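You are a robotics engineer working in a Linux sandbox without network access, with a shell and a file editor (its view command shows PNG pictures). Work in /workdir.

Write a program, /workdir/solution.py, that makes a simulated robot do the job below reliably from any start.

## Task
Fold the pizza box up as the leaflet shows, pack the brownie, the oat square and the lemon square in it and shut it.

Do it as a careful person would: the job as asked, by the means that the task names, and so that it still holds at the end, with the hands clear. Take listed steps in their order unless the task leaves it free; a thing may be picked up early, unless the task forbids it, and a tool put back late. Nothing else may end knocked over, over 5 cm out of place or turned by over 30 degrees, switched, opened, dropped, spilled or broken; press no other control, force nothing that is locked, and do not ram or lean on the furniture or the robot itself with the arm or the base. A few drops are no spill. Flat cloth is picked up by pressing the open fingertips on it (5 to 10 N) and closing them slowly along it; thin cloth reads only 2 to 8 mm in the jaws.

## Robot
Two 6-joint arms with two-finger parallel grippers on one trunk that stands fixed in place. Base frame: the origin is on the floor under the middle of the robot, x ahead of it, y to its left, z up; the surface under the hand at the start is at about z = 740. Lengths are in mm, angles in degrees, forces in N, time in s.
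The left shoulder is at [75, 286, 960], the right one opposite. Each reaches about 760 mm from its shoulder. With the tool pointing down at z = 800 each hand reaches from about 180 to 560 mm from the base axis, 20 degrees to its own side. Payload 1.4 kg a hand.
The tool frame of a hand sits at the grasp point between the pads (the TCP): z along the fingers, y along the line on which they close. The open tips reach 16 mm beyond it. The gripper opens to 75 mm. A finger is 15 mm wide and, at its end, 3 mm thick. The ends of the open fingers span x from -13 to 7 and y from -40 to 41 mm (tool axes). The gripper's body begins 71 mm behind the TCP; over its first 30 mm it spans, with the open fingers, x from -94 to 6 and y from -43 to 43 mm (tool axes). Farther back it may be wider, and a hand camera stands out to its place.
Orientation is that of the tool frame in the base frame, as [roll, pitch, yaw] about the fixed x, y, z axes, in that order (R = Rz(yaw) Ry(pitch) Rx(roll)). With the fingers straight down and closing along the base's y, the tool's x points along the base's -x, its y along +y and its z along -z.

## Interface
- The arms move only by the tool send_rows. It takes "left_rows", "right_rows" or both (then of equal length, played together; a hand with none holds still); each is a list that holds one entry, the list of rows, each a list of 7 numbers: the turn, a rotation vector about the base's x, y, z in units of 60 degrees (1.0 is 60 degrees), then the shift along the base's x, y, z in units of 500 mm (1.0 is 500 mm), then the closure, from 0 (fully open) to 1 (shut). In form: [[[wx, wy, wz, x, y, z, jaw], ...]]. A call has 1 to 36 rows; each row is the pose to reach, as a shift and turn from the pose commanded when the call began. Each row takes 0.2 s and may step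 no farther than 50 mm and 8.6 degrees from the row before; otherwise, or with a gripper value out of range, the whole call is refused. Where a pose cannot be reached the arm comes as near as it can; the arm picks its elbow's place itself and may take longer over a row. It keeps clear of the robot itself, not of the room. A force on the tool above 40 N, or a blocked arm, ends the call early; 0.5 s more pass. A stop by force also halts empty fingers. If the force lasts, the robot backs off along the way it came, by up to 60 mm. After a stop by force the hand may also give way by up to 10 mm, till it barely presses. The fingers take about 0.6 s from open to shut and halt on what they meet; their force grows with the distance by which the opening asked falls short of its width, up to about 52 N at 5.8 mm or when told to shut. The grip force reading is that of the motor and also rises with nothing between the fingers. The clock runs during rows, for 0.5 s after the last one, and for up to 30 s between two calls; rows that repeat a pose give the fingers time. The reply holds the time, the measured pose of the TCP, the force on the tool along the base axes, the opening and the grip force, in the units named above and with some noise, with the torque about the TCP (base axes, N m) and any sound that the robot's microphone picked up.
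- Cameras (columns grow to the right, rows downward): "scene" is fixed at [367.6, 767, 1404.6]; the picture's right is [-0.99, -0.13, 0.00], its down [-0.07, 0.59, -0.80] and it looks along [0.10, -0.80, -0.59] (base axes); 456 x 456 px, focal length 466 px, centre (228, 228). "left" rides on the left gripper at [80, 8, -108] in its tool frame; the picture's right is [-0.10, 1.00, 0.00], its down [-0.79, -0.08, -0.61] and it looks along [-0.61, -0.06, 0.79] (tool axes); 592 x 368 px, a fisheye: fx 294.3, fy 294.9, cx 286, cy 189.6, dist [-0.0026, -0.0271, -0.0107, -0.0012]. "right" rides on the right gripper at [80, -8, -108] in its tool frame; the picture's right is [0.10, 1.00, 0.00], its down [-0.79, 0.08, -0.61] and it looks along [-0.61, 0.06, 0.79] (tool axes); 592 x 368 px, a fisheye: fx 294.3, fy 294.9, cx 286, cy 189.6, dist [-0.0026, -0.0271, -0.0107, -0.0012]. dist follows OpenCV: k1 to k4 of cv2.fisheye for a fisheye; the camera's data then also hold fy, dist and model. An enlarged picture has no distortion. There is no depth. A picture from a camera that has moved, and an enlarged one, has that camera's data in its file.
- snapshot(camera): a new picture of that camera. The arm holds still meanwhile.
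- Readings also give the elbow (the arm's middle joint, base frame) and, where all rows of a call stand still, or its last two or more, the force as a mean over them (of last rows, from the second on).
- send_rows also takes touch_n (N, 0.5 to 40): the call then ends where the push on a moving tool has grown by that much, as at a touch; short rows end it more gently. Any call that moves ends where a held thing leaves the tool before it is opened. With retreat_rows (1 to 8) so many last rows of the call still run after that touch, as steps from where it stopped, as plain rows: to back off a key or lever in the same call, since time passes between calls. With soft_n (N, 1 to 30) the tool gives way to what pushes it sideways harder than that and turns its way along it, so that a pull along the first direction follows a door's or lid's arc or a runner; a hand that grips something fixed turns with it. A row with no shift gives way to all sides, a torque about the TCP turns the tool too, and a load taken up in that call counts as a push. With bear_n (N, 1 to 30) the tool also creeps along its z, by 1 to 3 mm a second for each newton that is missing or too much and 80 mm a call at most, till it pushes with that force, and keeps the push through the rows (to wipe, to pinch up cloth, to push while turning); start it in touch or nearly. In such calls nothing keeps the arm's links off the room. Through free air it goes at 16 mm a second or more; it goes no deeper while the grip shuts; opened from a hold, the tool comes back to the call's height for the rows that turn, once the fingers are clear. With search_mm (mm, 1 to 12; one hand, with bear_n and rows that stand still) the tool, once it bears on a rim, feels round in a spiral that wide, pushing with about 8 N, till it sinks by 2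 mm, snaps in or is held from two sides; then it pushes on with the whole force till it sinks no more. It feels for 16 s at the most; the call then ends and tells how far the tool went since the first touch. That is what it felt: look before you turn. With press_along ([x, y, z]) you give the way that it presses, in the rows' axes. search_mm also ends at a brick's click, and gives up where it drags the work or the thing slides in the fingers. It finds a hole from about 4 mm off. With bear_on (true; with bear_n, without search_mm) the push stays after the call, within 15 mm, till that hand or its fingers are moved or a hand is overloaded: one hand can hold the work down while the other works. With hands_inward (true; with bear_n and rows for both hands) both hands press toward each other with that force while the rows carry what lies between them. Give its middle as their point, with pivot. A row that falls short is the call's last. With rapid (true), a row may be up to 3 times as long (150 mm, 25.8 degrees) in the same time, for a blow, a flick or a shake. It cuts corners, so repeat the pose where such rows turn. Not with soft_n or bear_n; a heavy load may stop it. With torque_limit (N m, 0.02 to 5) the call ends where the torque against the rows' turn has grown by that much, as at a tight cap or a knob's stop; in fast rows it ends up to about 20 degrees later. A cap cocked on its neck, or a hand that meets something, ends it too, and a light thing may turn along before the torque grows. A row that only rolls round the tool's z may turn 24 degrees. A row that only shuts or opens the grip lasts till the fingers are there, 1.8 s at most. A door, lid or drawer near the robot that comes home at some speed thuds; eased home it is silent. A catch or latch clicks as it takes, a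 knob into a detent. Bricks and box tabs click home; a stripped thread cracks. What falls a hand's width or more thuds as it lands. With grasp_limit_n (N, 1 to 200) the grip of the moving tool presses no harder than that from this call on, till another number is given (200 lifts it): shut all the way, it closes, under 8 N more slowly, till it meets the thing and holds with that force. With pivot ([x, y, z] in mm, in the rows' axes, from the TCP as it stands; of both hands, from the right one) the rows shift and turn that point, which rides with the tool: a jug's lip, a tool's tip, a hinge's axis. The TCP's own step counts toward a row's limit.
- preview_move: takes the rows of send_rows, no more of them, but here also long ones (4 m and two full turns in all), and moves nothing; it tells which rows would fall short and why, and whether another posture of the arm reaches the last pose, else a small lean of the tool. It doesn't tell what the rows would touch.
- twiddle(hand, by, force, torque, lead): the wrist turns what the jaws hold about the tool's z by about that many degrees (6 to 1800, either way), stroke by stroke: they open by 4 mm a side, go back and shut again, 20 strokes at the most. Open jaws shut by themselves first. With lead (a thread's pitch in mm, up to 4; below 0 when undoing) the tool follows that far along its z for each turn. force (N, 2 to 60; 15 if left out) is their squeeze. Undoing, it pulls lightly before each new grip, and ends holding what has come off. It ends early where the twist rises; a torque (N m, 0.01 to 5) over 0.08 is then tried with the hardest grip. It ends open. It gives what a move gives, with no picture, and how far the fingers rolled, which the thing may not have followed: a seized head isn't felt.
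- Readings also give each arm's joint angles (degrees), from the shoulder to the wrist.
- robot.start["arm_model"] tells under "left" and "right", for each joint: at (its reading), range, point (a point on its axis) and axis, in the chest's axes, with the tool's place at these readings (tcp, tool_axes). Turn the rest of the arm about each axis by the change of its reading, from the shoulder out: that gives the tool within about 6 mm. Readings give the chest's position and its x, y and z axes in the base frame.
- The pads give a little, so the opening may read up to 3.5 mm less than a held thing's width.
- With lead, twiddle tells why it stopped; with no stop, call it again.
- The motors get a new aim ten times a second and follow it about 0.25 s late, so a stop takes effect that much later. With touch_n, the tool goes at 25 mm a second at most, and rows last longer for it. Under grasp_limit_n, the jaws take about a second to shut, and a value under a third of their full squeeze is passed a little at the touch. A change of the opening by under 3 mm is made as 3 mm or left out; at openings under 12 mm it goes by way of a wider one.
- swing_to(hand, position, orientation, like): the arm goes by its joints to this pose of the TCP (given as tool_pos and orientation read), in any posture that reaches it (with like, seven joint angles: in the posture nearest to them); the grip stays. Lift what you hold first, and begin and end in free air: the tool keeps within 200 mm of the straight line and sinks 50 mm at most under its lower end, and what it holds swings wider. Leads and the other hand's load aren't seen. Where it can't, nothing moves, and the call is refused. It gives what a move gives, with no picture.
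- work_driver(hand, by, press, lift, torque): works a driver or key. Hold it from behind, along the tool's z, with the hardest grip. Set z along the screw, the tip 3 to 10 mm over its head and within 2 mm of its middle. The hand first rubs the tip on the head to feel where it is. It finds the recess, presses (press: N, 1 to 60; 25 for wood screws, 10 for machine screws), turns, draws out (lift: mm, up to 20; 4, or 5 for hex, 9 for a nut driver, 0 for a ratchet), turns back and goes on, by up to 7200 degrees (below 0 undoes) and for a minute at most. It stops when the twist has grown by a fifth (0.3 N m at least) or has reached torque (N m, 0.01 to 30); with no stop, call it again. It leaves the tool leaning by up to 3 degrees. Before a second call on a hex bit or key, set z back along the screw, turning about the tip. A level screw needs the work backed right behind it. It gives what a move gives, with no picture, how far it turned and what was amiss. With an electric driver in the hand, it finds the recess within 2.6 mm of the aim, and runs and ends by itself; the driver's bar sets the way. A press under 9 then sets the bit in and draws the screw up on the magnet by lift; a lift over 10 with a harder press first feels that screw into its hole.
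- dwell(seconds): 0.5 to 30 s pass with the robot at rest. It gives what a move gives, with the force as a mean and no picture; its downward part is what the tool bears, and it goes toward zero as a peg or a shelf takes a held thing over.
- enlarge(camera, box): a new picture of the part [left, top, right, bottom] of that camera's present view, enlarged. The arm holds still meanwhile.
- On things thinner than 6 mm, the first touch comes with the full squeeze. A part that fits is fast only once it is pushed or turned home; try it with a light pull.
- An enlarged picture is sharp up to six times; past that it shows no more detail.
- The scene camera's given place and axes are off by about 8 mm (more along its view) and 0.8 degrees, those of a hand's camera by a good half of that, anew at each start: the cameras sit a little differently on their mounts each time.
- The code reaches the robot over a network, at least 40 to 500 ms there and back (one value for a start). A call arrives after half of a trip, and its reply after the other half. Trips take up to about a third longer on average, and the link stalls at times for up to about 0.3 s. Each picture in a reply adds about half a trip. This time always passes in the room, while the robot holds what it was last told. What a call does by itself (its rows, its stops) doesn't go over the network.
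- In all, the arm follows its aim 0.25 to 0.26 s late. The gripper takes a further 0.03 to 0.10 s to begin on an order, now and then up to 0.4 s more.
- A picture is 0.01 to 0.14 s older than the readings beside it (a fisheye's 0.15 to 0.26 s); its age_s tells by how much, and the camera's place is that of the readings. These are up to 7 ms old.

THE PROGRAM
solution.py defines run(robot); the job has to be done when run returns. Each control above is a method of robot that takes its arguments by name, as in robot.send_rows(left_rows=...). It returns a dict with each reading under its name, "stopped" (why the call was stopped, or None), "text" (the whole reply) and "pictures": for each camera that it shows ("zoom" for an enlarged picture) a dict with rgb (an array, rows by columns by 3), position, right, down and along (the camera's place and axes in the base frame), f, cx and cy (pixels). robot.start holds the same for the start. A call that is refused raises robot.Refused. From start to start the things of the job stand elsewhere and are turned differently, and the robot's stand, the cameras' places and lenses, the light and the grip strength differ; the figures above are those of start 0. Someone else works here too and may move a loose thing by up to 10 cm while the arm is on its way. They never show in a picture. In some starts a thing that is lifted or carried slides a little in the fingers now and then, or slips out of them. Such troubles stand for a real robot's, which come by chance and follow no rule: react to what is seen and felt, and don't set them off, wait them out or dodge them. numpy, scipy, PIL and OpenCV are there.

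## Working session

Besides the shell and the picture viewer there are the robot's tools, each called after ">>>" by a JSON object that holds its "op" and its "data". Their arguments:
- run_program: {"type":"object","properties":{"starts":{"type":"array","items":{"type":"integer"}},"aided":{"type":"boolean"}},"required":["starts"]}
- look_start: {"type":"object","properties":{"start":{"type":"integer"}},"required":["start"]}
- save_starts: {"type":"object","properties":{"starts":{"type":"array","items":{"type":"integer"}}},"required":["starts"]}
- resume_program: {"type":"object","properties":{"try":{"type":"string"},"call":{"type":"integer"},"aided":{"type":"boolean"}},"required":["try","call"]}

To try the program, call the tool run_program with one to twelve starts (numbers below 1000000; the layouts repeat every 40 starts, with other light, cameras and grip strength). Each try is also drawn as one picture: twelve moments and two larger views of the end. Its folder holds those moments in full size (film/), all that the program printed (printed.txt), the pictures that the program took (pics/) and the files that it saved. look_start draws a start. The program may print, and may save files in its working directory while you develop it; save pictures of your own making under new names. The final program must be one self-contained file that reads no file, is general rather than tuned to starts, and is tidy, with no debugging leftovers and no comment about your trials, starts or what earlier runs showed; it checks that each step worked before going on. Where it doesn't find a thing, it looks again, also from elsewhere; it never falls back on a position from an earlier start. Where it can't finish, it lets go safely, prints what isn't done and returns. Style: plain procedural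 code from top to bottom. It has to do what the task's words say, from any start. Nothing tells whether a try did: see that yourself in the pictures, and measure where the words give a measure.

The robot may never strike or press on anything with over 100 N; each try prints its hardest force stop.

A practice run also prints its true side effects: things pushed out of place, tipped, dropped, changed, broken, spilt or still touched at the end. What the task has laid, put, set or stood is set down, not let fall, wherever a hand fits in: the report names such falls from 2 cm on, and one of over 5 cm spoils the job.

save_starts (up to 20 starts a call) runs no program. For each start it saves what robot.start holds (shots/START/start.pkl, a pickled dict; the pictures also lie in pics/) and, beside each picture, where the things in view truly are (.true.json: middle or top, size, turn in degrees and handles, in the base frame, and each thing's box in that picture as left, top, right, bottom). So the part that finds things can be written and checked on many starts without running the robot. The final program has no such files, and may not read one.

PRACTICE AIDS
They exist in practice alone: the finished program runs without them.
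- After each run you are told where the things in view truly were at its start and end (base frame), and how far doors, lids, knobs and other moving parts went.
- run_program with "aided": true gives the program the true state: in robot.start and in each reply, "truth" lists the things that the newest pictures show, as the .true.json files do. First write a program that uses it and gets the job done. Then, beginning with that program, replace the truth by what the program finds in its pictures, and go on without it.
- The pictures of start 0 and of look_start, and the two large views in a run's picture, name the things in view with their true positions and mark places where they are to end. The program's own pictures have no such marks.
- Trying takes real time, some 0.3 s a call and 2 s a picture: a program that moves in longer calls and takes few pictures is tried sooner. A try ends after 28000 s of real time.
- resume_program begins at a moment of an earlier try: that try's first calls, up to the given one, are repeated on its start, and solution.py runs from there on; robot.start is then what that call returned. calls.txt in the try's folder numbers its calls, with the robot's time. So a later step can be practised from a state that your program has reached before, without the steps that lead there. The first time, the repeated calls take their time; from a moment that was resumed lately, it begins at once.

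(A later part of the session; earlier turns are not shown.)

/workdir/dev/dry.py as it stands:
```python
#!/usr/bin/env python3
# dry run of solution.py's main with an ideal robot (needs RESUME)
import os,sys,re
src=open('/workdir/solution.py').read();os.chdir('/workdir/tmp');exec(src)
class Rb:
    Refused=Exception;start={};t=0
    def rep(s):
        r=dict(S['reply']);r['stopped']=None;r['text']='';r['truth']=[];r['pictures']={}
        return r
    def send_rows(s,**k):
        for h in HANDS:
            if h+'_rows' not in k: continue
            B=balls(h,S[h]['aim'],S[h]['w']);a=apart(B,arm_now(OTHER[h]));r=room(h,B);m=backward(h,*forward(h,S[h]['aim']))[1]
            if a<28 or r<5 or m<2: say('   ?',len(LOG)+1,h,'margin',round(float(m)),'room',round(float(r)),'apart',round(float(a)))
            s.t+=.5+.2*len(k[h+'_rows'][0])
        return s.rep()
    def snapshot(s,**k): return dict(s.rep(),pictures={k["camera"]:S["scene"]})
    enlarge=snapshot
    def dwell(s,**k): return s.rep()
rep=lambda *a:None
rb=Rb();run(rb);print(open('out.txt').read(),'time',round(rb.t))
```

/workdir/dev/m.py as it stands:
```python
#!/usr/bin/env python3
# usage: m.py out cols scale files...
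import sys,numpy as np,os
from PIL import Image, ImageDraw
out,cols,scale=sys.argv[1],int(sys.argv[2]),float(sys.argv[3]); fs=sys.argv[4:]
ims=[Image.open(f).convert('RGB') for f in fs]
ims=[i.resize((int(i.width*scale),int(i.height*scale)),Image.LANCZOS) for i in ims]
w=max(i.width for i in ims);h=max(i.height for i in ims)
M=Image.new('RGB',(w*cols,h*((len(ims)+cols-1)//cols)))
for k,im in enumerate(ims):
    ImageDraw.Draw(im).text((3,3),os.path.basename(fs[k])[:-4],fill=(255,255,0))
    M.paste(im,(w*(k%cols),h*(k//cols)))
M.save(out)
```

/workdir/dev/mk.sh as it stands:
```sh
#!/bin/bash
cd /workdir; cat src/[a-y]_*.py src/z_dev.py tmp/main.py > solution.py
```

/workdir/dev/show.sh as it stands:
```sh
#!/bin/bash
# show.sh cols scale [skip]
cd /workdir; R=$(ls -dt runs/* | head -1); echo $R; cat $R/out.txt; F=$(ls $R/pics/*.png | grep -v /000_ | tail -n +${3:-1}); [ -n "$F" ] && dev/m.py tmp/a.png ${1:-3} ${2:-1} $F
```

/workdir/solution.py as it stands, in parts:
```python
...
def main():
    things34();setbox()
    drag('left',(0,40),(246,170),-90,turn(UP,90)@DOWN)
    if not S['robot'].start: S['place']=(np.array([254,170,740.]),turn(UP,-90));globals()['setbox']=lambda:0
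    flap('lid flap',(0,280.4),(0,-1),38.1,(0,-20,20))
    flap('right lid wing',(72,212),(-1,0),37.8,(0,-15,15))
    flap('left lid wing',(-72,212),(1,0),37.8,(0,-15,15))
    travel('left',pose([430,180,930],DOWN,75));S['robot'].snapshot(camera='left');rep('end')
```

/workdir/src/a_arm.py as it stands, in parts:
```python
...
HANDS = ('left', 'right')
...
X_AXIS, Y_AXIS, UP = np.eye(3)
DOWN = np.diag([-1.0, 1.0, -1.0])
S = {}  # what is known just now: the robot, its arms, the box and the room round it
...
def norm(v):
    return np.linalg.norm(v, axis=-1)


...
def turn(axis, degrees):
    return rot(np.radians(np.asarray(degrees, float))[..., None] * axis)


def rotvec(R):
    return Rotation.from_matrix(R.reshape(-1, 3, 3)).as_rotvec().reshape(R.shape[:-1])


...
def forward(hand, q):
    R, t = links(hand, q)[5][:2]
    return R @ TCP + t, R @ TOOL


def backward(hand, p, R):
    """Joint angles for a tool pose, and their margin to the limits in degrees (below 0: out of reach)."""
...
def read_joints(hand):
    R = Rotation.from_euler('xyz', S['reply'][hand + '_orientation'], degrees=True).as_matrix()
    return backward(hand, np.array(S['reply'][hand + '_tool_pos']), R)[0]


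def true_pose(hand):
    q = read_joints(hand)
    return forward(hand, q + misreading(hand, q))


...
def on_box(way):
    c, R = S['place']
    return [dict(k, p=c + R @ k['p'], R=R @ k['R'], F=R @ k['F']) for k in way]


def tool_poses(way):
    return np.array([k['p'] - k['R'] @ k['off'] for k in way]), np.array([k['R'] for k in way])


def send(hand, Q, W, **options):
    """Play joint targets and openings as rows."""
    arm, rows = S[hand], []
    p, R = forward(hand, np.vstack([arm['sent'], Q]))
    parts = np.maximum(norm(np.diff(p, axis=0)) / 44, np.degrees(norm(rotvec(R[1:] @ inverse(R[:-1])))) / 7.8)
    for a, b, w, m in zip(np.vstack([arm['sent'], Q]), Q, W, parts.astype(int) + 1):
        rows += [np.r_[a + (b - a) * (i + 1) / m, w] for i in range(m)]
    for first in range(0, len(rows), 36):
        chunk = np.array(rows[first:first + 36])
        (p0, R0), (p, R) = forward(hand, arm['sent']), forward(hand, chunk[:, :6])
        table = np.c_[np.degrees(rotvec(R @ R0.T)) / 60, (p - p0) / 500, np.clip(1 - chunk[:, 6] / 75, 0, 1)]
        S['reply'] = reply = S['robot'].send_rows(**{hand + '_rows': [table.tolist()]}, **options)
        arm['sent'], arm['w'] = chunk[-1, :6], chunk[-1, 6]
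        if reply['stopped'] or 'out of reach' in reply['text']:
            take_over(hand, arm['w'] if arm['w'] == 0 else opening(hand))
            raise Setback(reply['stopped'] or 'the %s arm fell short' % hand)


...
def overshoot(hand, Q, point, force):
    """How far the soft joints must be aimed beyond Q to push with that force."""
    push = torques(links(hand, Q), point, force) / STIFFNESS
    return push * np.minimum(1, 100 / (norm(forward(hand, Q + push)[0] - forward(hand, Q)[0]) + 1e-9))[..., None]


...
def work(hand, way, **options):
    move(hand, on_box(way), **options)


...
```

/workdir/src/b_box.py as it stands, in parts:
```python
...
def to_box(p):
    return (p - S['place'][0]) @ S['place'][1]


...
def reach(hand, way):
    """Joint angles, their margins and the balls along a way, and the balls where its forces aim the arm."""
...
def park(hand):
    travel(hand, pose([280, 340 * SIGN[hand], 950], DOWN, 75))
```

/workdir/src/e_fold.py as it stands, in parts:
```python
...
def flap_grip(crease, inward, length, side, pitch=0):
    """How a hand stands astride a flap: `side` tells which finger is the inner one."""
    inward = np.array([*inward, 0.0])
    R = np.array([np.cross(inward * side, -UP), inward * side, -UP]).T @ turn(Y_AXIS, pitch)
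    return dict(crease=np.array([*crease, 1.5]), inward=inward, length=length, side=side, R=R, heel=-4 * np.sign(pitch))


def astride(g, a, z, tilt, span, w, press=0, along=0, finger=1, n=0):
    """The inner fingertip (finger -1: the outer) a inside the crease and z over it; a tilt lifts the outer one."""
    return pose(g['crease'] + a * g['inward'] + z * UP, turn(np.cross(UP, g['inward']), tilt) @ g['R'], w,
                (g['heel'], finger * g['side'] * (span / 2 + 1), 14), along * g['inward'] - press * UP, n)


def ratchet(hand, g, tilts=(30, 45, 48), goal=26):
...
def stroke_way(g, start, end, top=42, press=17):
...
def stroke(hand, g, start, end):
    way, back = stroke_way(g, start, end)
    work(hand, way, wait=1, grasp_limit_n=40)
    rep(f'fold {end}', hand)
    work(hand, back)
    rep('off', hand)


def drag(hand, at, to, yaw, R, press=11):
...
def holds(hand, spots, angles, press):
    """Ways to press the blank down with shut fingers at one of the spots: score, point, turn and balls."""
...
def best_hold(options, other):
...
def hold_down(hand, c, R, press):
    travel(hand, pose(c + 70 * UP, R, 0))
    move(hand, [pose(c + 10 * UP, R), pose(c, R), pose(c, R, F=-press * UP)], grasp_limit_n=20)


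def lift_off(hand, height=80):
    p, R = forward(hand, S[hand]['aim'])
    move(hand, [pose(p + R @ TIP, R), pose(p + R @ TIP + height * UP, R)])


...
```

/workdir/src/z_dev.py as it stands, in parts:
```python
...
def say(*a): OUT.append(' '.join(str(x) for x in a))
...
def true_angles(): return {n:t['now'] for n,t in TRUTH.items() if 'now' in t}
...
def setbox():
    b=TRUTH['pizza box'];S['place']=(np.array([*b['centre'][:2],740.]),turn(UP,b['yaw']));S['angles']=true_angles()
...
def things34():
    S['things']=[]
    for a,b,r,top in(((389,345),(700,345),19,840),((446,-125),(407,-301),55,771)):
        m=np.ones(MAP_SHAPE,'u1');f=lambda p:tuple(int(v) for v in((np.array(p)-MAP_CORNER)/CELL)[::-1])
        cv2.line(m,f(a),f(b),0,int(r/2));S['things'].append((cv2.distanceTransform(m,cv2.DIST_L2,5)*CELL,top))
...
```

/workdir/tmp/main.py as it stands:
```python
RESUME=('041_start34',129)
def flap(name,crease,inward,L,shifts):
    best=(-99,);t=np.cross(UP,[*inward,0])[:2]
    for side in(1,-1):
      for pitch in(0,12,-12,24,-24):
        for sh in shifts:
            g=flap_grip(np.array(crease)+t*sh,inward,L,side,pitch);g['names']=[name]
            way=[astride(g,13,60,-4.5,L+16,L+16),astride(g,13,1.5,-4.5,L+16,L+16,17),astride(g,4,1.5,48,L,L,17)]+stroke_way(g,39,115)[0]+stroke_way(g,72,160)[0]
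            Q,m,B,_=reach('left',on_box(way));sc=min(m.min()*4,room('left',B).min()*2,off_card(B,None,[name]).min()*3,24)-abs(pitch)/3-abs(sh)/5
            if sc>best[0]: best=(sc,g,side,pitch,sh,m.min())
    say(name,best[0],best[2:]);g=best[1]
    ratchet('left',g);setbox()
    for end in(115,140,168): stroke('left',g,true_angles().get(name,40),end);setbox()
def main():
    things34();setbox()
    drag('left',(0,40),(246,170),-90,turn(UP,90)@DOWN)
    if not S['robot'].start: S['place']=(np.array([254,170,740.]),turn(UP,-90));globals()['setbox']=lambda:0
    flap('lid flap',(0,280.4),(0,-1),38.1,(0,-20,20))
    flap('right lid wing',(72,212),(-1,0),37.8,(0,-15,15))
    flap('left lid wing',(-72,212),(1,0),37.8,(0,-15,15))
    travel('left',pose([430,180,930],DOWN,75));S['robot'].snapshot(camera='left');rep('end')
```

```bash
cd /workdir && cat > dev/env.py <<'EOF'
import pickle,glob,sys,numpy as np
exec(''.join(open(f).read() for f in sorted(glob.glob('/workdir/src/[a-z]_*.py'))))
def loadrun(n):
    d=sorted(glob.glob('/workdir/runs/%s*'%n))[-1]
    return pickle.load(open(d+'/log.pkl','rb'))
EOF
python3 - <<'EOF'
exec(open('/workdir/dev/env.py').read())
L=loadrun('042')
for i in range(134,143):
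    n,r,st=L[i];S.update(st);S['reply']=r;h='left'
    q=read_joints(h);p,R=forward(h,q);p1,R1=forward(h,st[h]['sent'])
    print(i+1,round(norm(p1-p)),round(np.degrees(norm(rotvec(R1@R.T)))),np.degrees(st[h]['sent']-q),np.degrees(q),r['left_force'],r['left_gripper_width'],r['left_gripper_force'])
print(L[142][1]['text'])
EOF
grep -h blocked runs/*/out.txt | cut -c1-120
```

```text
135 79 9 [-0.1  6.7  2.7 -0.7  3.7  0.1] [ 10.4  69.   48.6  67.1  88.7 100.3] [0.9, -0.1, 18.5] 54.0 0.0
136 67 9 [-0.   4.9  3.1  0.7  3.4  0.1] [ 10.6  68.1  50.3  65.   89.  100.4] [5.8, -1.2, 14.7] 43.7 9.1
137 85 15 [ 0.2  3.7  2.5  8.2  2.4 -1.6] [ 13.   41.6 109.3   1.6  95.  101. ] [3.6, 0.0, 10.6] 23.7 0.0
138 68 7 [-0.1  6.6  1.2 -1.9  3.5 -0.2] [ 10.1  71.8  43.1  69.1  89.2 100.1] [-7.4, 1.2, 17.1] 50.0 0.1
139 69 10 [ 0.2  5.2  2.8  1.4  3.2 -0.3] [ 10.4  69.5  47.5  66.4  89.1 100.1] [6.1, -1.0, 14.9] 36.6 10.3
140 97 17 [ 0.3  3.   3.9  9.6  1.9 -1.4] [ 12.9  42.  108.8  -0.3  95.5 101. ] [6.8, -0.2, 9.9] 35.9 6.1
141 70 7 [-0.2  6.5  1.3 -1.2  3.2 -0.7] [ 10.2  71.8  42.9  68.4  89.5 100.6] [-5.7, 1.0, 15.6] 50.0 0.0
142 69 10 [ 0.3  5.2  2.8  1.4  3.3 -0.5] [ 10.4  69.2  48.   66.2  89.  100.4] [4.9, 0.4, 13.8] 36.3 6.2
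143 0 0 [0. 0. 0. 0. 0. 0.] [ 14.2  41.1 124.4 -31.7  98.5 100.8] [1.1, 0.1, 1.2] 32.2 2.7
time: 413.4
left_tool_pos: [535.6, 161.1, 772.9]
left_orientation: [-133.3, -2.0, -90.6]
left_force: [1.1, 0.1, 1.2]
left_ft_torque: [0.0, 0.03, -0.08]
left_gripper_width: 32.2
left_gripper_force: 2.7
left_joint angles: [14.2, 41.1, 0.0, 124.5, -31.8, 98.5, 100.8]
left_elbow: [248.1, 253.0, 1159.1]
right_tool_pos: [279.4, -338.1, 967.5]
right_orientation: [-179.1, 0.6, 179.1]
right_force: [0.3, 0.1, -0.5]
right_ft_torque: [0.02, -0.05, 0.05]
right_gripper_width: 75.1
right_gripper_force: 0.1
right_joint angles: [-7.9, -1.9, 0.0, 109.1, 72.0, 90.9, -7.0]
right_elbow: [71.1, -302.2, 1223.9]
left joints allow a turn about the tool's z of: [220.0, -10.0]
chest position: [-0.2, -0.0, 960.2]
chest axes: [[1.0, 0.0, 0.0], [0.0, 1.0, 0.0], [0.0, 0.0, 1.0]]
stops so far: 1
stopped in row 10 (left hand): the arm was blocked; the commanded pose is now the measured one
!! stopped in row 8 (right hand): the arm was blocked; the commanded pose is now the measured one
!!! ['stops so far: 1', 'stopped in row 8 (right hand): the arm was blocked; the commanded pose is now the measured one'
!! stopped in row 2 (right hand): the arm was blocked; the commanded pose is now the measured one
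!! 96 stopped in row 10 (left hand): the arm was blocked (hand on something outside); the commanded pose is now the meas
<run_path>.Setback: stopped in row 10 (left hand): the arm was blocked (hand on something outside); the commanded pose i
!! 143 stopped in row 10 (left hand): the arm was blocked; the commanded pose is now the measured one
<run_path>.Setback: stopped in row 10 (left hand): the arm was blocked; the commanded pose is now the measured one
```

```bash
cd /workdir && python3 - <<'EOF'
s=open('src/a_arm.py').read()
s=s.replace("""    for a, b, w, m in zip(np.vstack([arm['sent'], Q]), Q, W, parts.astype(int) + 1):
""","""    joint_steps = np.degrees(abs(np.diff(np.vstack([arm['sent'], Q]), axis=0))).max(1)
    parts = np.maximum(parts, joint_steps / (5.5 if norm(arm['F']) > 6 else 11))
    for a, b, w, m in zip(np.vstack([arm['sent'], Q]), Q, W, parts.astype(int) + 1):
""")
open('src/a_arm.py','w').write(s)
s=open('tmp/main.py').read()
s=s.replace("RESUME=('041_start34',129)","RESUME=('042_start34',133)")
a=s.index("    drag(");b=s.index("    flap('lid flap'")
s=s[:a]+s[b:]
open('tmp/main.py','w').write(s)
EOF
dev/mk.sh && python3 dev/dry.py | tail -3
```

```text
   ? 218 left margin 42 room 4 apart 524
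   ? 221 left margin 42 room 4 apart 524
 time 296
```

>>> {"op": "resume_program", "data": {"try": "042_start34", "call": 133, "aided": true}}

```text
start 34: the program ran to its end; ended at 422 s after 10 calls; force stops 0; side effects: bake box flap is still touched; picture: runs/043_start34/film.png
truly, at the start (base frame, mm): pizza box middle [347.0, 99.0, 741.0], turned -90.0 degrees; brownie middle [446.0, -125.0, 761.0], turned 171.0 degrees; pizza box inside top [348.0, 99.0, 743.0], turned -90.0 degrees; oat square middle [426.0, -213.0, 761.0], turned 161.0 degrees; lemon square middle [407.0, -301.0, 761.0], turned 170.0 degrees; pizza box right front ear middle [239.0, -1.0, 741.0], turned to -0.0 degrees (shut 90.0, open 0.0); pizza box front wall middle [241.0, 99.0, 741.0], turned to -0.0 degrees (shut 90.0, open 0.0); pizza box wall top middle [215.0, 99.0, 741.0], turned to -0.0 degrees (shut 90.0, open 0.0); pizza box right side middle [347.0, -2.0, 741.0], turned to 0.0 degrees (shut 90.0, open 0.0); pizza box inner wall middle [188.0, 99.0, 741.0], turned to -0.0 degrees (shut 90.0, open 0.0); pizza box left front ear middle [239.0, 199.0, 741.0], turned to -0.0 degrees (shut 90.0, open 0.0); pizza box left side middle [347.0, 199.0, 741.0], turned to 0.0 degrees (shut 90.0, open 0.0); pizza box right back ear middle [451.0, -1.0, 741.0], turned to 0.0 degrees (shut 90.0, open 0.0); pizza box back wall middle [452.0, 99.0, 741.0], turned to -0.0 degrees (shut 90.0, open 0.0); serving board middle [426.0, -213.0, 746.0], turned 167.0 degrees; pizza box left back ear middle [451.0, 199.0, 741.0], turned to 0.0 degrees (shut 90.0, open 0.0)
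truly, at the end (base frame, mm): pizza box middle [252.0, 167.0, 742.0], turned -90.0 degrees; brownie middle [446.0, -125.0, 761.0], turned 171.0 degrees; pizza box inside top [254.0, 167.0, 743.0], turned -90.0 degrees; oat square middle [426.0, -213.0, 761.0], turned 161.0 degrees; lemon square middle [407.0, -301.0, 761.0], turned 170.0 degrees; pizza box lid flap middle [541.0, 167.0, 759.0], turned to 69.0 degrees (shut 90.0, open 0.0); pizza box lid middle [457.0, 167.0, 741.0], turned to 0.0 degrees (shut 90.0, open 0.0); pizza box right lid wing middle [461.0, 77.0, 742.0], turned to 0.2 degrees (shut 90.0, open 0.0); pizza box left lid wing middle [460.0, 257.0, 742.0], turned to 0.2 degrees (shut 90.0, open 0.0); pizza box back wall middle [357.0, 167.0, 742.0], turned to -0.0 degrees (shut 90.0, open 0.0); sediment cartridge middle [559.0, 345.0, 790.0], turned -90.0 degrees; mineral cartridge middle [474.0, 345.0, 790.0], turned -90.0 degrees; pizza box left back ear middle [343.0, 221.0, 765.0], turned to 60.7 degrees (shut 90.0, open 0.0); pizza box right back ear middle [338.0, 115.0, 765.0], turned to 72.5 degrees (shut 90.0, open 0.0); spout stand middle [669.0, 345.0, 758.0], turned -90.0 degrees; carbon cartridge middle [389.0, 345.0, 790.0], turned -90.0 degrees
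truly, parts that move: pizza box right front ear turns from 90 (shut) to 0 (open) degrees: -0 at the start, -0 to -0 on the way, -0 at the end; pizza box front wall turns from 90 (shut) to 0 (open) degrees: -0 at the start, -0 to 89.4 on the way, 89.4 at the end; pizza box wall top turns from 90 (shut) to 0 (open) degrees: -0 at the start, -0 to 87.6 on the way, 87.6 at the end; pizza box right side turns from 90 (shut) to 0 (open) degrees: 0 at the start, 0 to 89.2 on the way, 89.2 at the end; pizza box inner wall turns from 90 (shut) to 0 (open) degrees: -0 at the start, -0 to 91.5 on the way, 91.5 at the end; pizza box left front ear turns from 90 (shut) to 0 (open) degrees: -0 at the start, -0 to -0 on the way, -0 at the end; pizza box left side turns from 90 (shut) to 0 (open) degrees: 0 at the start, 0 to 89.2 on the way, 89.2 at the end; pizza box right back ear turns from 90 (shut) to 0 (open) degrees: 0 at the start, 0 to 72.6 on the way, 72.5 at the end
```

```bash
cd /workdir && dev/show.sh 2 1
```

```text
runs/043_start34
lid flap 24.0 (1, 0, 0, np.float64(7.008721633226656))
135 press l 0,267,3 e-2,-1,-3 F1,-2,-17 w54.0 | 247,170,-91 fw89 iw92 lbe61 lfe90 ls89 rbe73 rfe90 rs89 wt88
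136 squeeze l 0,267,3 e-0,5,-4 F0,-2,-14 w44.4 | 248,170,-91 
137 tilt l 0,276,3 e-1,-13,-8 F-0,0,-13 w21.1 | 248,170,-91 lf8
139 squeeze l 0,276,3 e-1,4,-4 F0,-2,-14 w36.6 | 249,170,-91 
140 tilt l 0,276,3 e-1,2,-3 F-1,-2,-12 w35.9 | 249,170,-91 lf42
142 squeeze l 0,276,3 e-1,6,-4 F0,-2,-14 w36.3 | 251,170,-90 lf14
!! 143 stopped in row 21 (left hand): the arm was blocked (hand on something outside); the commanded pose is now the measured one
^^^^^^^^^^^^^^^^^^^^^^^^^^^^^^^^^^^^^^^^^^^^^^^^^^^^^^^^^^^^^^^^^^^^^^^^^^^^
  File "solution.py", line 181, in send
    raise Setback(reply['stopped'] or 'the %s arm fell short' % hand)
<run_path>.Setback: stopped in row 21 (left hand): the arm was blocked (hand on something outside); the commanded pose is now the measured one
ls: cannot access 'runs/043_start34/pics/*.png': No such file or directory
```

```bash
cd /workdir && python3 - <<'EOF'
exec(open('/workdir/dev/env.py').read())
out=[]
for n in('043','029','028','027','026','025'):
  try: L=loadrun(n)
  except Exception as e: continue
  for i,x in enumerate(L):
    try:
        nm,r,st=x
        if nm!='send_rows' or r['stopped']: continue
        for h in HANDS:
            S['reply']=r;q=read_joints(h);sent=st[h].get('sent',st[h].get('q'))
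            p,R=forward(h,q);p1,R1=forward(h,sent)
            out.append((round(norm(p1-p)),round(np.degrees(norm(rotvec(R1@R.T)))),round(np.degrees(abs(sent-q)).max()),n,i+1))
    except Exception as e: pass
print(sorted(set(o[:3] for o in out))[-8:]);print(sorted(set(o[:3] for o in out),key=lambda o:o[1])[-8:])
L=loadrun('043');S.update(L[141][2]);print(L[142][1]['left_tool_pos'],L[142][1]['left_orientation'])
S['place']=(np.array([247,170,740.]),turn(UP,-91));g=flap_grip((0,280.4),(0,-1),38.1,1,0)
for t in(30,45):
    w=on_box([astride(g,4,1.5,t,36,0,17)]);P,R=tool_poses(w);Q=backward('left',P,R)[0];o=overshoot('left',Q,w[0]['p'][None],w[0]['F'][None]);print(P,np.degrees(o),forward('left',Q+o)[0])
EOF
```

```text
[(69, 10, 5), (70, 10, 5), (79, 9, 6), (79, 17, 15), (83, 12, 5), (83, 14, 8), (84, 12, 5), (97, 17, 10)]
[(64, 10, 4), (69, 10, 5), (84, 12, 5), (83, 12, 5), (65, 13, 12), (83, 14, 8), (97, 17, 10), (79, 17, 15)]
[534.6, 161.3, 773.6] [-133.5, -1.8, -90.9]
[[532.8 165.  764.6]] [[ 0.   4.6  2.9  9.4  1.9 -1.8]] [[458.7 187.7 700.5]]
[[526.9 165.1 766.3]] [[ 0.   3.8  2.4 11.4  0.8 -2.1]] [[456.5 185.2 696.8]]
```

```bash
cd /workdir && sed -i 's/np.minimum(1, 100 \/ (norm/np.minimum(1, 86 \/ (norm/' src/a_arm.py && sed -i "s/RESUME=('042_start34',133)/RESUME=('042_start34',133)/" tmp/main.py && python3 - <<'EOF'
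s=open('tmp/main.py').read()
s=s.replace("""    ratchet('left',g);setbox()
    for end in(115,140,168): stroke('left',g,true_angles().get(name,40),end);setbox()
""","""    try:
        ratchet('left',g);setbox()
        for end in(115,140,168): stroke('left',g,true_angles().get(name,40),end);setbox()
    except Setback as e:
        say(e);lift_off('left');setbox()
""")
open('tmp/main.py','w').write(s)
EOF
dev/mk.sh && python3 dev/dry.py | tail -1
```

```text
 time 296
```

>>> {"op": "resume_program", "data": {"try": "042_start34", "call": 133, "aided": true}}

```text
start 34: the program ran to its end; ended at 526 s after 40 calls; force stops 2, the hardest at 40 N; side effects: none; picture: runs/044_start34/film.png
truly, at the start (base frame, mm): pizza box middle [347.0, 99.0, 741.0], turned -90.0 degrees; brownie middle [446.0, -125.0, 761.0], turned 171.0 degrees; pizza box inside top [348.0, 99.0, 743.0], turned -90.0 degrees; oat square middle [426.0, -213.0, 761.0], turned 161.0 degrees; lemon square middle [407.0, -301.0, 761.0], turned 170.0 degrees; pizza box right front ear middle [239.0, -1.0, 741.0], turned to -0.0 degrees (shut 90.0, open 0.0); pizza box front wall middle [241.0, 99.0, 741.0], turned to -0.0 degrees (shut 90.0, open 0.0); pizza box wall top middle [215.0, 99.0, 741.0], turned to -0.0 degrees (shut 90.0, open 0.0); pizza box right side middle [347.0, -2.0, 741.0], turned to 0.0 degrees (shut 90.0, open 0.0); pizza box inner wall middle [188.0, 99.0, 741.0], turned to -0.0 degrees (shut 90.0, open 0.0); pizza box left front ear middle [239.0, 199.0, 741.0], turned to -0.0 degrees (shut 90.0, open 0.0); pizza box left side middle [347.0, 199.0, 741.0], turned to 0.0 degrees (shut 90.0, open 0.0); pizza box right back ear middle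 [451.0, -1.0, 741.0], turned to 0.0 degrees (shut 90.0, open 0.0); pizza box back wall middle [452.0, 99.0, 741.0], turned to -0.0 degrees (shut 90.0, open 0.0); serving board middle [426.0, -213.0, 746.0], turned 167.0 degrees; pizza box left back ear middle [451.0, 199.0, 741.0], turned to 0.0 degrees (shut 90.0, open 0.0)
truly, at the end (base frame, mm): pizza box middle [185.0, 166.0, 741.0], turned -85.0 degrees; brownie middle [446.0, -125.0, 761.0], turned 171.0 degrees; pizza box inside top [187.0, 166.0, 743.0], turned -85.0 degrees; oat square middle [426.0, -213.0, 761.0], turned 161.0 degrees; lemon square middle [407.0, -301.0, 761.0], turned 170.0 degrees; pizza box right lid wing middle [399.0, 114.0, 760.0], turned to 93.8 degrees (shut 90.0, open 0.0); pizza box lid flap middle [482.0, 192.0, 752.0], turned to 31.6 degrees (shut 90.0, open 0.0); pizza box lid middle [389.0, 184.0, 742.0], turned to 0.2 degrees (shut 90.0, open 0.0); pizza box left lid wing middle [384.0, 274.0, 742.0], turned to 0.6 degrees (shut 90.0, open 0.0); carbon cartridge middle [389.0, 345.0, 790.0], turned -90.0 degrees; mineral cartridge middle [475.0, 345.0, 790.0], turned -90.0 degrees; pizza box right back ear middle [275.0, 122.0, 766.0], turned to 72.1 degrees (shut 90.0, open 0.0); pizza box left back ear middle [271.0, 227.0, 766.0], turned to 60.7 degrees (shut 90.0, open 0.0); pizza box back wall middle [290.0, 175.0, 742.0], turned to -0.7 degrees (shut 90.0, open 0.0); sediment cartridge middle [559.0, 345.0, 790.0], turned -90.0 degrees; serving board middle [426.0, -213.0, 746.0], turned 167.0 degrees
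truly, parts that move: pizza box right front ear turns from 90 (shut) to 0 (open) degrees: -0 at the start, -0 to -0 on the way, -0 at the end; pizza box front wall turns from 90 (shut) to 0 (open) degrees: -0 at the start, -0 to 89.4 on the way, 89.4 at the end; pizza box wall top turns from 90 (shut) to 0 (open) degrees: -0 at the start, -0 to 87.6 on the way, 87.6 at the end; pizza box right side turns from 90 (shut) to 0 (open) degrees: 0 at the start, 0 to 89.2 on the way, 89.1 at the end; pizza box inner wall turns from 90 (shut) to 0 (open) degrees: -0 at the start, -0 to 91.5 on the way, 91.5 at the end; pizza box left front ear turns from 90 (shut) to 0 (open) degrees: -0 at the start, -0 to -0 on the way, -0 at the end; pizza box left side turns from 90 (shut) to 0 (open) degrees: 0 at the start, 0 to 89.2 on the way, 89.1 at the end; pizza box right back ear turns from 90 (shut) to 0 (open) degrees: 0 at the start, 0 to 72.6 on the way, 72.1 at the end
```

```bash
cd /workdir && dev/show.sh 2 1
```

```text
runs/044_start34
lid flap 24.0 (1, 0, 0, np.float64(7.008721633226656))
135 press l 0,267,3 e-1,-0,-3 F0,-2,-16 w54.0 | 247,170,-91 fw89 iw92 lbe61 lfe90 ls89 rbe73 rfe90 rs89 wt88
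136 squeeze l 0,267,3 e-0,6,-4 F0,-2,-14 w43.7 | 249,170,-91 
137 tilt l 0,276,3 e-1,-17,-12 F-1,-0,-9 w0.0 | 252,171,-91 lf5
139 squeeze l 0,276,3 e-1,6,-4 F0,-2,-14 w37.7 | 252,170,-90 
140 tilt l 0,276,3 e-2,2,-2 F-0,-1,-11 w34.8 | 249,170,-90 lf38
142 squeeze l 0,276,3 e-2,6,-4 F0,-3,-14 w35.5 | 251,170,-90 t1 lf8
143 tilt l 0,276,3 e-2,0,-2 F1,2,-12 w34.8 | 247,169,-90 lf56
145 squeeze l 0,276,3 e-3,4,-4 F1,-2,-15 w35.5 | 249,169,-90 t1 lf16
146 tilt l 0,276,3 e-2,0,-1 F1,2,-12 w32.6 | 247,169,-90 lf68
147 back l 0,255,22 e-1,0,-1 F-0,-0,2 w74.7 | 241,170,-90 lf31
148 fold 115 l 0,245,3 e-3,-1,-2 F1,0,-12 w36.3 | 209,168,-89 lf56
149 off l 0,245,57 e0,-0,-2 F-0,-0,3 w70.3 | 209,168,-89 lf31
!! 150 stopped in row 23 (left hand): the force on the tool passed its limit at 40 N (the readings are from after the stop); the commanded pose is now the measured one
stopped in row 23 (left hand): the force on the tool passed its limit at 40 N (the readings are from after the stop); the commanded pose is now the measured one
right lid wing 24.0 (1, 0, 0, np.float64(29.375163569822323))
153 press l 59,212,3 e-1,-7,-0 F-2,-1,-18 w53.3 | 187,166,-88 
154 squeeze l 59,212,3 e6,-5,-2 F-2,0,-15 w40.7 | 187,166,-88 
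155 tilt l 68,212,3 e-3,-6,-3 F-3,1,-5 w37.4 | 187,166,-88 rlw32
157 squeeze l 68,212,3 e6,-5,-2 F-3,1,-13 w35.9 | 189,167,-90 rlw10
158 tilt l 68,212,3 e3,-6,-4 F-5,-0,-10 w35.1 | 189,167,-90 rlw59
160 squeeze l 68,212,3 e7,-4,-2 F-3,1,-13 w34.8 | 190,166,-90 rlw21
161 tilt l 68,212,3 e4,-4,-4 F-6,-1,-11 w31.8 | 190,166,-90 rlw76
162 back l 47,212,22 e-3,-6,-5 F1,-0,6 w75.1 | 185,165,-85 rlw37
163 fold 115 l 34,212,3 e-4,-6,-5 F-5,0,-11 w37.4 | 184,165,-85 rlw112
164 off l 34,212,57 e-3,-6,-4 F1,0,9 w69.6 | 184,165,-85 rlw57
165 fold 140 l 50,212,22 e-8,-7,-7 F-6,-0,-14 w30.0 | 185,165,-85 rlw143
166 off l 25,212,57 e-2,-5,-4 F1,0,8 w70.7 | 185,165,-85 rlw78
167 fold 168 l 43,212,9 e-5,-7,-6 F-3,0,-17 w17.8 | 185,165,-85 rlw172
168 off l 23,212,57 e-4,-6,-5 F1,0,11 w70.3 | 185,166,-85 rlw94
left lid wing -22.0 (-1, 0, 0, np.float64(20.145517212552097))
!! 170 stopped in row 3 (left hand): the force on the tool passed its limit at 40 N (the readings are from after the stop); the commanded pose is now the measured one
stopped in row 3 (left hand): the force on the tool passed its limit at 40 N (the readings are from after the stop); the commanded pose is now the measured one
173 end | 185,166,-85 
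```

```bash
cd /workdir && cp tmp/main.py tmp/main_044.py && cat > tmp/main.py <<'EOF'
RESUME=('044_start34',147)
def main():
    things34();setbox()
    g=flap_grip((0,280.4),(0,-1),38.1,1,0)
    way,back=stroke_way(g,true_angles()['lid flap'],115)
    work('left',way[:4],grasp_limit_n=40)
    for k in way[4:]:
        work('left',[k]);p,R=true_pose('left');GR=forward('left',S['left']['aim'])[1]
        rep('s %.0f tilt %.0f/%.0f g%.0f'%(k['w'],np.degrees(np.arcsin(GR[0,2])),np.degrees(np.arcsin(R[0,2])),S['reply']['left_gripper_force']),'left')
    work('left',back);rep('off','left')
EOF
dev/mk.sh && python3 dev/dry.py | tail -1
```

```text
 time 19
```

>>> {"op": "resume_program", "data": {"try": "044_start34", "call": 147, "aided": true}}

```text
start 34: the program ran to its end; ended at 464 s after 16 calls; force stops 0; side effects: none; picture: runs/045_start34/film.png
truly, at the start (base frame, mm): pizza box middle [347.0, 99.0, 741.0], turned -90.0 degrees; brownie middle [446.0, -125.0, 761.0], turned 171.0 degrees; pizza box inside top [348.0, 99.0, 743.0], turned -90.0 degrees; oat square middle [426.0, -213.0, 761.0], turned 161.0 degrees; lemon square middle [407.0, -301.0, 761.0], turned 170.0 degrees; pizza box right front ear middle [239.0, -1.0, 741.0], turned to -0.0 degrees (shut 90.0, open 0.0); pizza box front wall middle [241.0, 99.0, 741.0], turned to -0.0 degrees (shut 90.0, open 0.0); pizza box wall top middle [215.0, 99.0, 741.0], turned to -0.0 degrees (shut 90.0, open 0.0); pizza box right side middle [347.0, -2.0, 741.0], turned to 0.0 degrees (shut 90.0, open 0.0); pizza box inner wall middle [188.0, 99.0, 741.0], turned to -0.0 degrees (shut 90.0, open 0.0); pizza box left front ear middle [239.0, 199.0, 741.0], turned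 to -0.0 degrees (shut 90.0, open 0.0); pizza box left side middle [347.0, 199.0, 741.0], turned to 0.0 degrees (shut 90.0, open 0.0); pizza box right back ear middle [451.0, -1.0, 741.0], turned to 0.0 degrees (shut 90.0, open 0.0); pizza box back wall middle [452.0, 99.0, 741.0], turned to -0.0 degrees (shut 90.0, open 0.0); serving board middle [426.0, -213.0, 746.0], turned 167.0 degrees; pizza box left back ear middle [451.0, 199.0, 741.0], turned to 0.0 degrees (shut 90.0, open 0.0)
truly, at the end (base frame, mm): pizza box middle [206.0, 168.0, 741.0], turned -89.0 degrees; brownie middle [446.0, -125.0, 761.0], turned 171.0 degrees; pizza box inside top [208.0, 168.0, 743.0], turned -89.0 degrees; oat square middle [426.0, -213.0, 761.0], turned 161.0 degrees; lemon square middle [407.0, -301.0, 761.0], turned 170.0 degrees; pizza box lid flap middle [505.0, 171.0, 749.0], turned to 23.3 degrees (shut 90.0, open 0.0); pizza box lid middle [411.0, 170.0, 742.0], turned to -0.4 degrees (shut 90.0, open 0.0); pizza box right lid wing middle [416.0, 80.0, 742.0], turned to 0.6 degrees (shut 90.0, open 0.0); pizza box left lid wing middle [413.0, 260.0, 742.0], turned to 0.7 degrees (shut 90.0, open 0.0); sediment cartridge middle [559.0, 345.0, 790.0], turned -90.0 degrees; mineral cartridge middle [474.0, 345.0, 790.0], turned -90.0 degrees; pizza box back wall middle [311.0, 169.0, 742.0], turned to -0.5 degrees (shut 90.0, open 0.0); carbon cartridge middle [389.0, 345.0, 790.0], turned -90.0 degrees; gooseneck spout middle [651.0, 345.0, 841.0], turned -90.0 degrees; pizza box left back ear middle [296.0, 222.0, 766.0], turned to 60.7 degrees (shut 90.0, open 0.0); pizza box right back ear middle [293.0, 117.0, 766.0], turned to 72.3 degrees (shut 90.0, open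 0.0)
truly, parts that move: pizza box right front ear turns from 90 (shut) to 0 (open) degrees: -0 at the start, -0 to -0 on the way, -0 at the end; pizza box front wall turns from 90 (shut) to 0 (open) degrees: -0 at the start, -0 to 89.4 on the way, 89.4 at the end; pizza box wall top turns from 90 (shut) to 0 (open) degrees: -0 at the start, -0 to 87.6 on the way, 87.6 at the end; pizza box right side turns from 90 (shut) to 0 (open) degrees: 0 at the start, 0 to 89.2 on the way, 89.2 at the end; pizza box inner wall turns from 90 (shut) to 0 (open) degrees: -0 at the start, -0 to 91.5 on the way, 91.5 at the end; pizza box left front ear turns from 90 (shut) to 0 (open) degrees: -0 at the start, -0 to -0 on the way, -0 at the end; pizza box left side turns from 90 (shut) to 0 (open) degrees: 0 at the start, 0 to 89.2 on the way, 89.2 at the end; pizza box right back ear turns from 90 (shut) to 0 (open) degrees: 0 at the start, 0 to 72.6 on the way, 72.3 at the end
```

```bash
cd /workdir && cat $(ls -dt runs/* | head -1)/out.txt
```

```text
149 s 68 tilt 2/2 g3 l 0,245,3 e-2,-3,-3 F-0,-3,-15 w69.2 | 241,170,-90 fw89 iw92 lbe61 lfe90 ls89 lf33 rbe72 rfe90 rs89 wt88
150 s 67 tilt 5/5 g2 l 0,245,3 e-1,-4,-4 F0,-3,-18 w66.2 | 241,170,-90 lf40
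151 s 66 tilt 9/8 g0 l 0,245,3 e-1,-3,-3 F0,-3,-17 w65.9 | 241,170,-90 lf44
152 s 64 tilt 12/11 g0 l 0,245,3 e-1,-3,-3 F1,-2,-16 w65.9 | 241,170,-90 lf46
153 s 62 tilt 15/15 g0 l 0,245,3 e-2,-3,-3 F0,-2,-14 w61.4 | 238,169,-90 lf50
154 s 60 tilt 18/18 g0 l 0,245,3 e-2,-2,-3 F1,-2,-14 w61.4 | 238,169,-90 lf51
155 s 58 tilt 22/21 g0 l 0,245,3 e-2,-2,-3 F1,-2,-12 w57.7 | 236,169,-90 lf54
156 s 55 tilt 25/24 g0 l 0,245,3 e-3,-2,-2 F1,-1,-13 w54.4 | 232,169,-90 
157 s 53 tilt 28/28 g0 l 0,245,3 e-3,-1,-2 F0,-2,-10 w54.4 | 232,169,-90 lf57
158 s 50 tilt 31/30 g0 l 0,245,3 e-3,-3,-2 F1,-1,-11 w49.2 | 224,168,-89 lf52
159 s 47 tilt 34/33 g0 l 0,245,3 e-4,-2,-2 F1,-1,-11 w45.9 | 221,168,-89 
160 s 44 tilt 37/36 g0 l 0,245,3 e-4,-2,-2 F0,-2,-8 w42.9 | 217,168,-89 
161 s 40 tilt 39/39 g0 l 0,245,3 e-4,-3,-2 F1,-1,-11 w39.6 | 212,168,-89 lf50
162 s 37 tilt 42/42 g0 l 0,245,3 e-4,-2,-2 F2,2,-14 w37.0 | 206,168,-89 t1 lf31
163 off l 0,245,57 e-0,-0,-1 F-0,-0,2 w69.9 | 206,168,-89 t1 lf23
```

```bash
cd /workdir && ls runs/045*/film && dev/m.py tmp/a.png 2 1.3 $(ls runs/045*/film/* | sed -n '6p;9p') && python3 - <<'EOF'
exec(open('/workdir/dev/env.py').read())
L=loadrun('045')
for i in range(147,163,2):
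    r=L[i][1];T={t['name']:t for t in r['truth']}
    print(i+1,r['left_tool_pos'],r['left_orientation'],r['left_force'],r['left_ft_torque'],[ (T[n]['now'],T[n]['centre'][2]) for n in('pizza box lid','pizza box back wall') if n in T])
EOF
```

```text
00_379s.png
01_379s.png
02_401s.png
03_401s.png
04_401s.png
05_428s.png
06_428s.png
07_451s.png
08_451s.png
09_451s.png
10_464s.png
11_464s.png
148 [524.2, 169.8, 756.4] [-178.8, -0.1, -89.0] [3.9, -0.5, 19.7] [0.08, 0.79, -0.01] [(0.0, 741.0), (-0.1, 742.0)]
150 [517.2, 167.6, 758.8] [-175.7, -0.8, -89.5] [5.8, -0.2, 15.4] [-0.04, 0.53, -0.03] [(0.0, 741.0), (-0.1, 742.0)]
152 [514.5, 167.6, 762.8] [-169.2, -0.9, -89.5] [6.2, 0.1, 11.8] [-0.01, 0.44, -0.09] [(0.0, 741.0), (-0.1, 742.0)]
154 [511.0, 168.4, 765.6] [-162.4, -1.0, -89.6] [6.2, -0.4, 10.6] [-0.01, 0.34, -0.07] [(0.1, 741.0), (-0.1, 742.0)]
156 [506.1, 169.2, 767.0] [-156.4, -0.7, -89.5] [6.2, 1.1, 8.2] [-0.03, 0.22, -0.07] [(0.1, 741.0), (-0.2, 742.0)]
158 [499.7, 169.7, 767.5] [-150.1, -0.6, -89.6] [4.2, 0.8, 7.5] [0.05, 0.18, -0.02] [(0.2, 741.0), (-0.4, 742.0)]
160 [494.9, 170.2, 766.8] [-144.3, -0.5, -89.3] [5.6, 0.4, 6.4] [-0.06, 0.13, -0.03] [(0.2, 741.0), (-0.4, 742.0)]
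162 [489.2, 170.1, 764.5] [-138.8, -0.4, -89.7] [-0.2, 1.9, 11.8] [-0.05, 0.07, 0.02] [(-0.4, 742.0), (-0.5, 742.0)]
```

View /workdir/tmp/a.png

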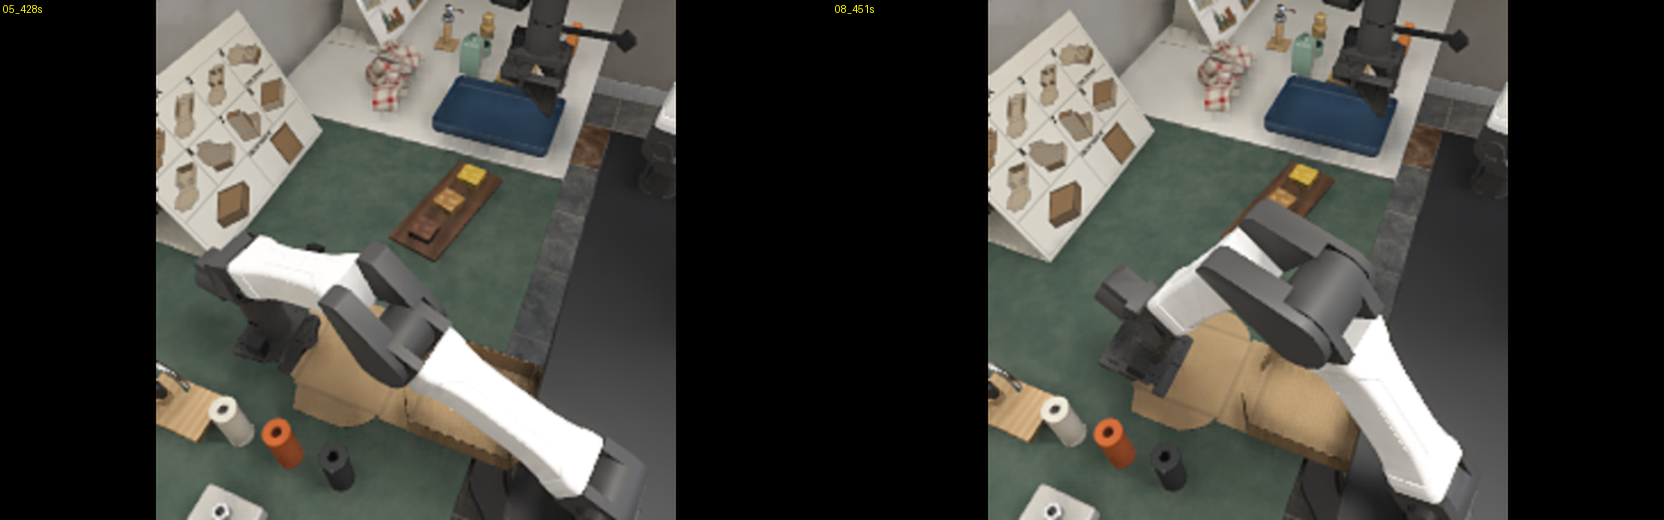

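```bash
cd /workdir
python3 - <<'EOF'
s=open('tmp/main_044.py').read()
s=s.replace("RESUME=('042_start34',133)","RESUME=('044_start34',147)")
s=s.replace("""        ratchet('left',g);setbox()
""","""        if name!='lid flap': ratchet('left',g);setbox()
        else:
            B=reach('left',on_box(stroke_way(g,31,168)[0]))[2]
            sc,c,R=best_hold(holds('right',[(x,y) for x in(0,25,45) for y in(10,30,50)],S['angles'],22),B[::3]);say(sc,to_box(c),R[:,2])
            hold_down('right',c,R,22)
""")
s=s.replace("    flap('right lid wing'","    lift_off('right');park('right');drag('left',(0,150),(262,140),-90,turn(UP,90)@DOWN)\n    if not S['robot'].start: S['place']=(np.array([262,140,740.]),turn(UP,-90));globals()['setbox']=lambda:0\n    flap('right lid wing'")
s=s.replace("(115,140,168)","(115,140,165)")
open('tmp/main.py','w').write(s)
EOF
dev/mk.sh && python3 dev/dry.py | tail
```

```text
lid flap 24.0 (1, 0, 0, np.float64(10.73171434232674))
37.67694373422088 [25. 50.  3.] [ 0.3  0.6 -0.8]
right lid wing 20.0 (1, -12, 0, np.float64(18.181803638521245))
left lid wing 20.0 (-1, -12, 0, np.float64(17.718254642777254))
 time 234
```

>>> {"op": "resume_program", "data": {"try": "044_start34", "call": 147, "aided": true}}

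```text
start 34: the program ran to its end; ended at 678 s after 76 calls; force stops 0; side effects: none; picture: runs/046_start34/film.png
truly, at the start (base frame, mm): pizza box middle [347.0, 99.0, 741.0], turned -90.0 degrees; brownie middle [446.0, -125.0, 761.0], turned 171.0 degrees; pizza box inside top [348.0, 99.0, 743.0], turned -90.0 degrees; oat square middle [426.0, -213.0, 761.0], turned 161.0 degrees; lemon square middle [407.0, -301.0, 761.0], turned 170.0 degrees; pizza box right front ear middle [239.0, -1.0, 741.0], turned to -0.0 degrees (shut 90.0, open 0.0); pizza box front wall middle [241.0, 99.0, 741.0], turned to -0.0 degrees (shut 90.0, open 0.0); pizza box wall top middle [215.0, 99.0, 741.0], turned to -0.0 degrees (shut 90.0, open 0.0); pizza box right side middle [347.0, -2.0, 741.0], turned to 0.0 degrees (shut 90.0, open 0.0); pizza box inner wall middle [188.0, 99.0, 741.0], turned to -0.0 degrees (shut 90.0, open 0.0); pizza box left front ear middle [239.0, 199.0, 741.0], turned to -0.0 degrees (shut 90.0, open 0.0); pizza box left side middle [347.0, 199.0, 741.0], turned to 0.0 degrees (shut 90.0, open 0.0); pizza box right back ear middle [451.0, -1.0, 741.0], turned to 0.0 degrees (shut 90.0, open 0.0); pizza box back wall middle [452.0, 99.0, 741.0], turned to -0.0 degrees (shut 90.0, open 0.0); serving board middle [426.0, -213.0, 746.0], turned 167.0 degrees; pizza box left back ear middle [451.0, 199.0, 741.0], turned to 0.0 degrees (shut 90.0, open 0.0)
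truly, at the end (base frame, mm): pizza box middle [250.0, 153.0, 742.0], turned -93.0 degrees; brownie middle [446.0, -125.0, 761.0], turned 171.0 degrees; pizza box inside top [252.0, 153.0, 743.0], turned -93.0 degrees; oat square middle [426.0, -213.0, 761.0], turned 161.0 degrees; lemon square middle [407.0, -301.0, 761.0], turned 170.0 degrees; pizza box left lid wing middle [462.0, 213.0, 760.0], turned to 93.2 degrees (shut 90.0, open 0.0); pizza box left back ear middle [344.0, 202.0, 765.0], turned to 60.6 degrees (shut 90.0, open 0.0); pizza box lid middle [455.0, 142.0, 741.0], turned to 0.1 degrees (shut 90.0, open 0.0); pizza box lid flap middle [531.0, 138.0, 761.0], turned to 92.2 degrees (shut 90.0, open 0.0); pizza box back wall middle [355.0, 148.0, 742.0], turned to -0.1 degrees (shut 90.0, open 0.0); pizza box right back ear middle [334.0, 97.0, 765.0], turned to 72.3 degrees (shut 90.0, open 0.0); carbon cartridge middle [389.0, 345.0, 790.0], turned -90.0 degrees; mineral cartridge middle [474.0, 345.0, 790.0], turned -90.0 degrees; pizza box right lid wing middle [454.0, 53.0, 746.0], turned to 14.6 degrees (shut 90.0, open 0.0); pizza box left side middle [254.0, 230.0, 765.0], turned to 89.1 degrees (shut 90.0, open 0.0); sediment cartridge middle [559.0, 345.0, 790.0], turned -90.0 degrees
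truly, parts that move: pizza box right front ear turns from 90 (shut) to 0 (open) degrees: -0 at the start, -0 to -0 on the way, -0 at the end; pizza box front wall turns from 90 (shut) to 0 (open) degrees: -0 at the start, -0 to 89.4 on the way, 89.4 at the end; pizza box wall top turns from 90 (shut) to 0 (open) degrees: -0 at the start, -0 to 87.6 on the way, 87.6 at the end; pizza box right side turns from 90 (shut) to 0 (open) degrees: 0 at the start, 0 to 89.1 on the way, 89.1 at the end; pizza box inner wall turns from 90 (shut) to 0 (open) degrees: -0 at the start, -0 to 91.6 on the way, 91.6 at the end; pizza box left front ear turns from 90 (shut) to 0 (open) degrees: -0 at the start, -0 to -0 on the way, -0 at the end; pizza box left side turns from 90 (shut) to 0 (open) degrees: 0 at the start, 0 to 89.1 on the way, 89.1 at the end; pizza box right back ear turns from 90 (shut) to 0 (open) degrees: 0 at the start, 0 to 72.5 on the way, 72.3 at the end
```

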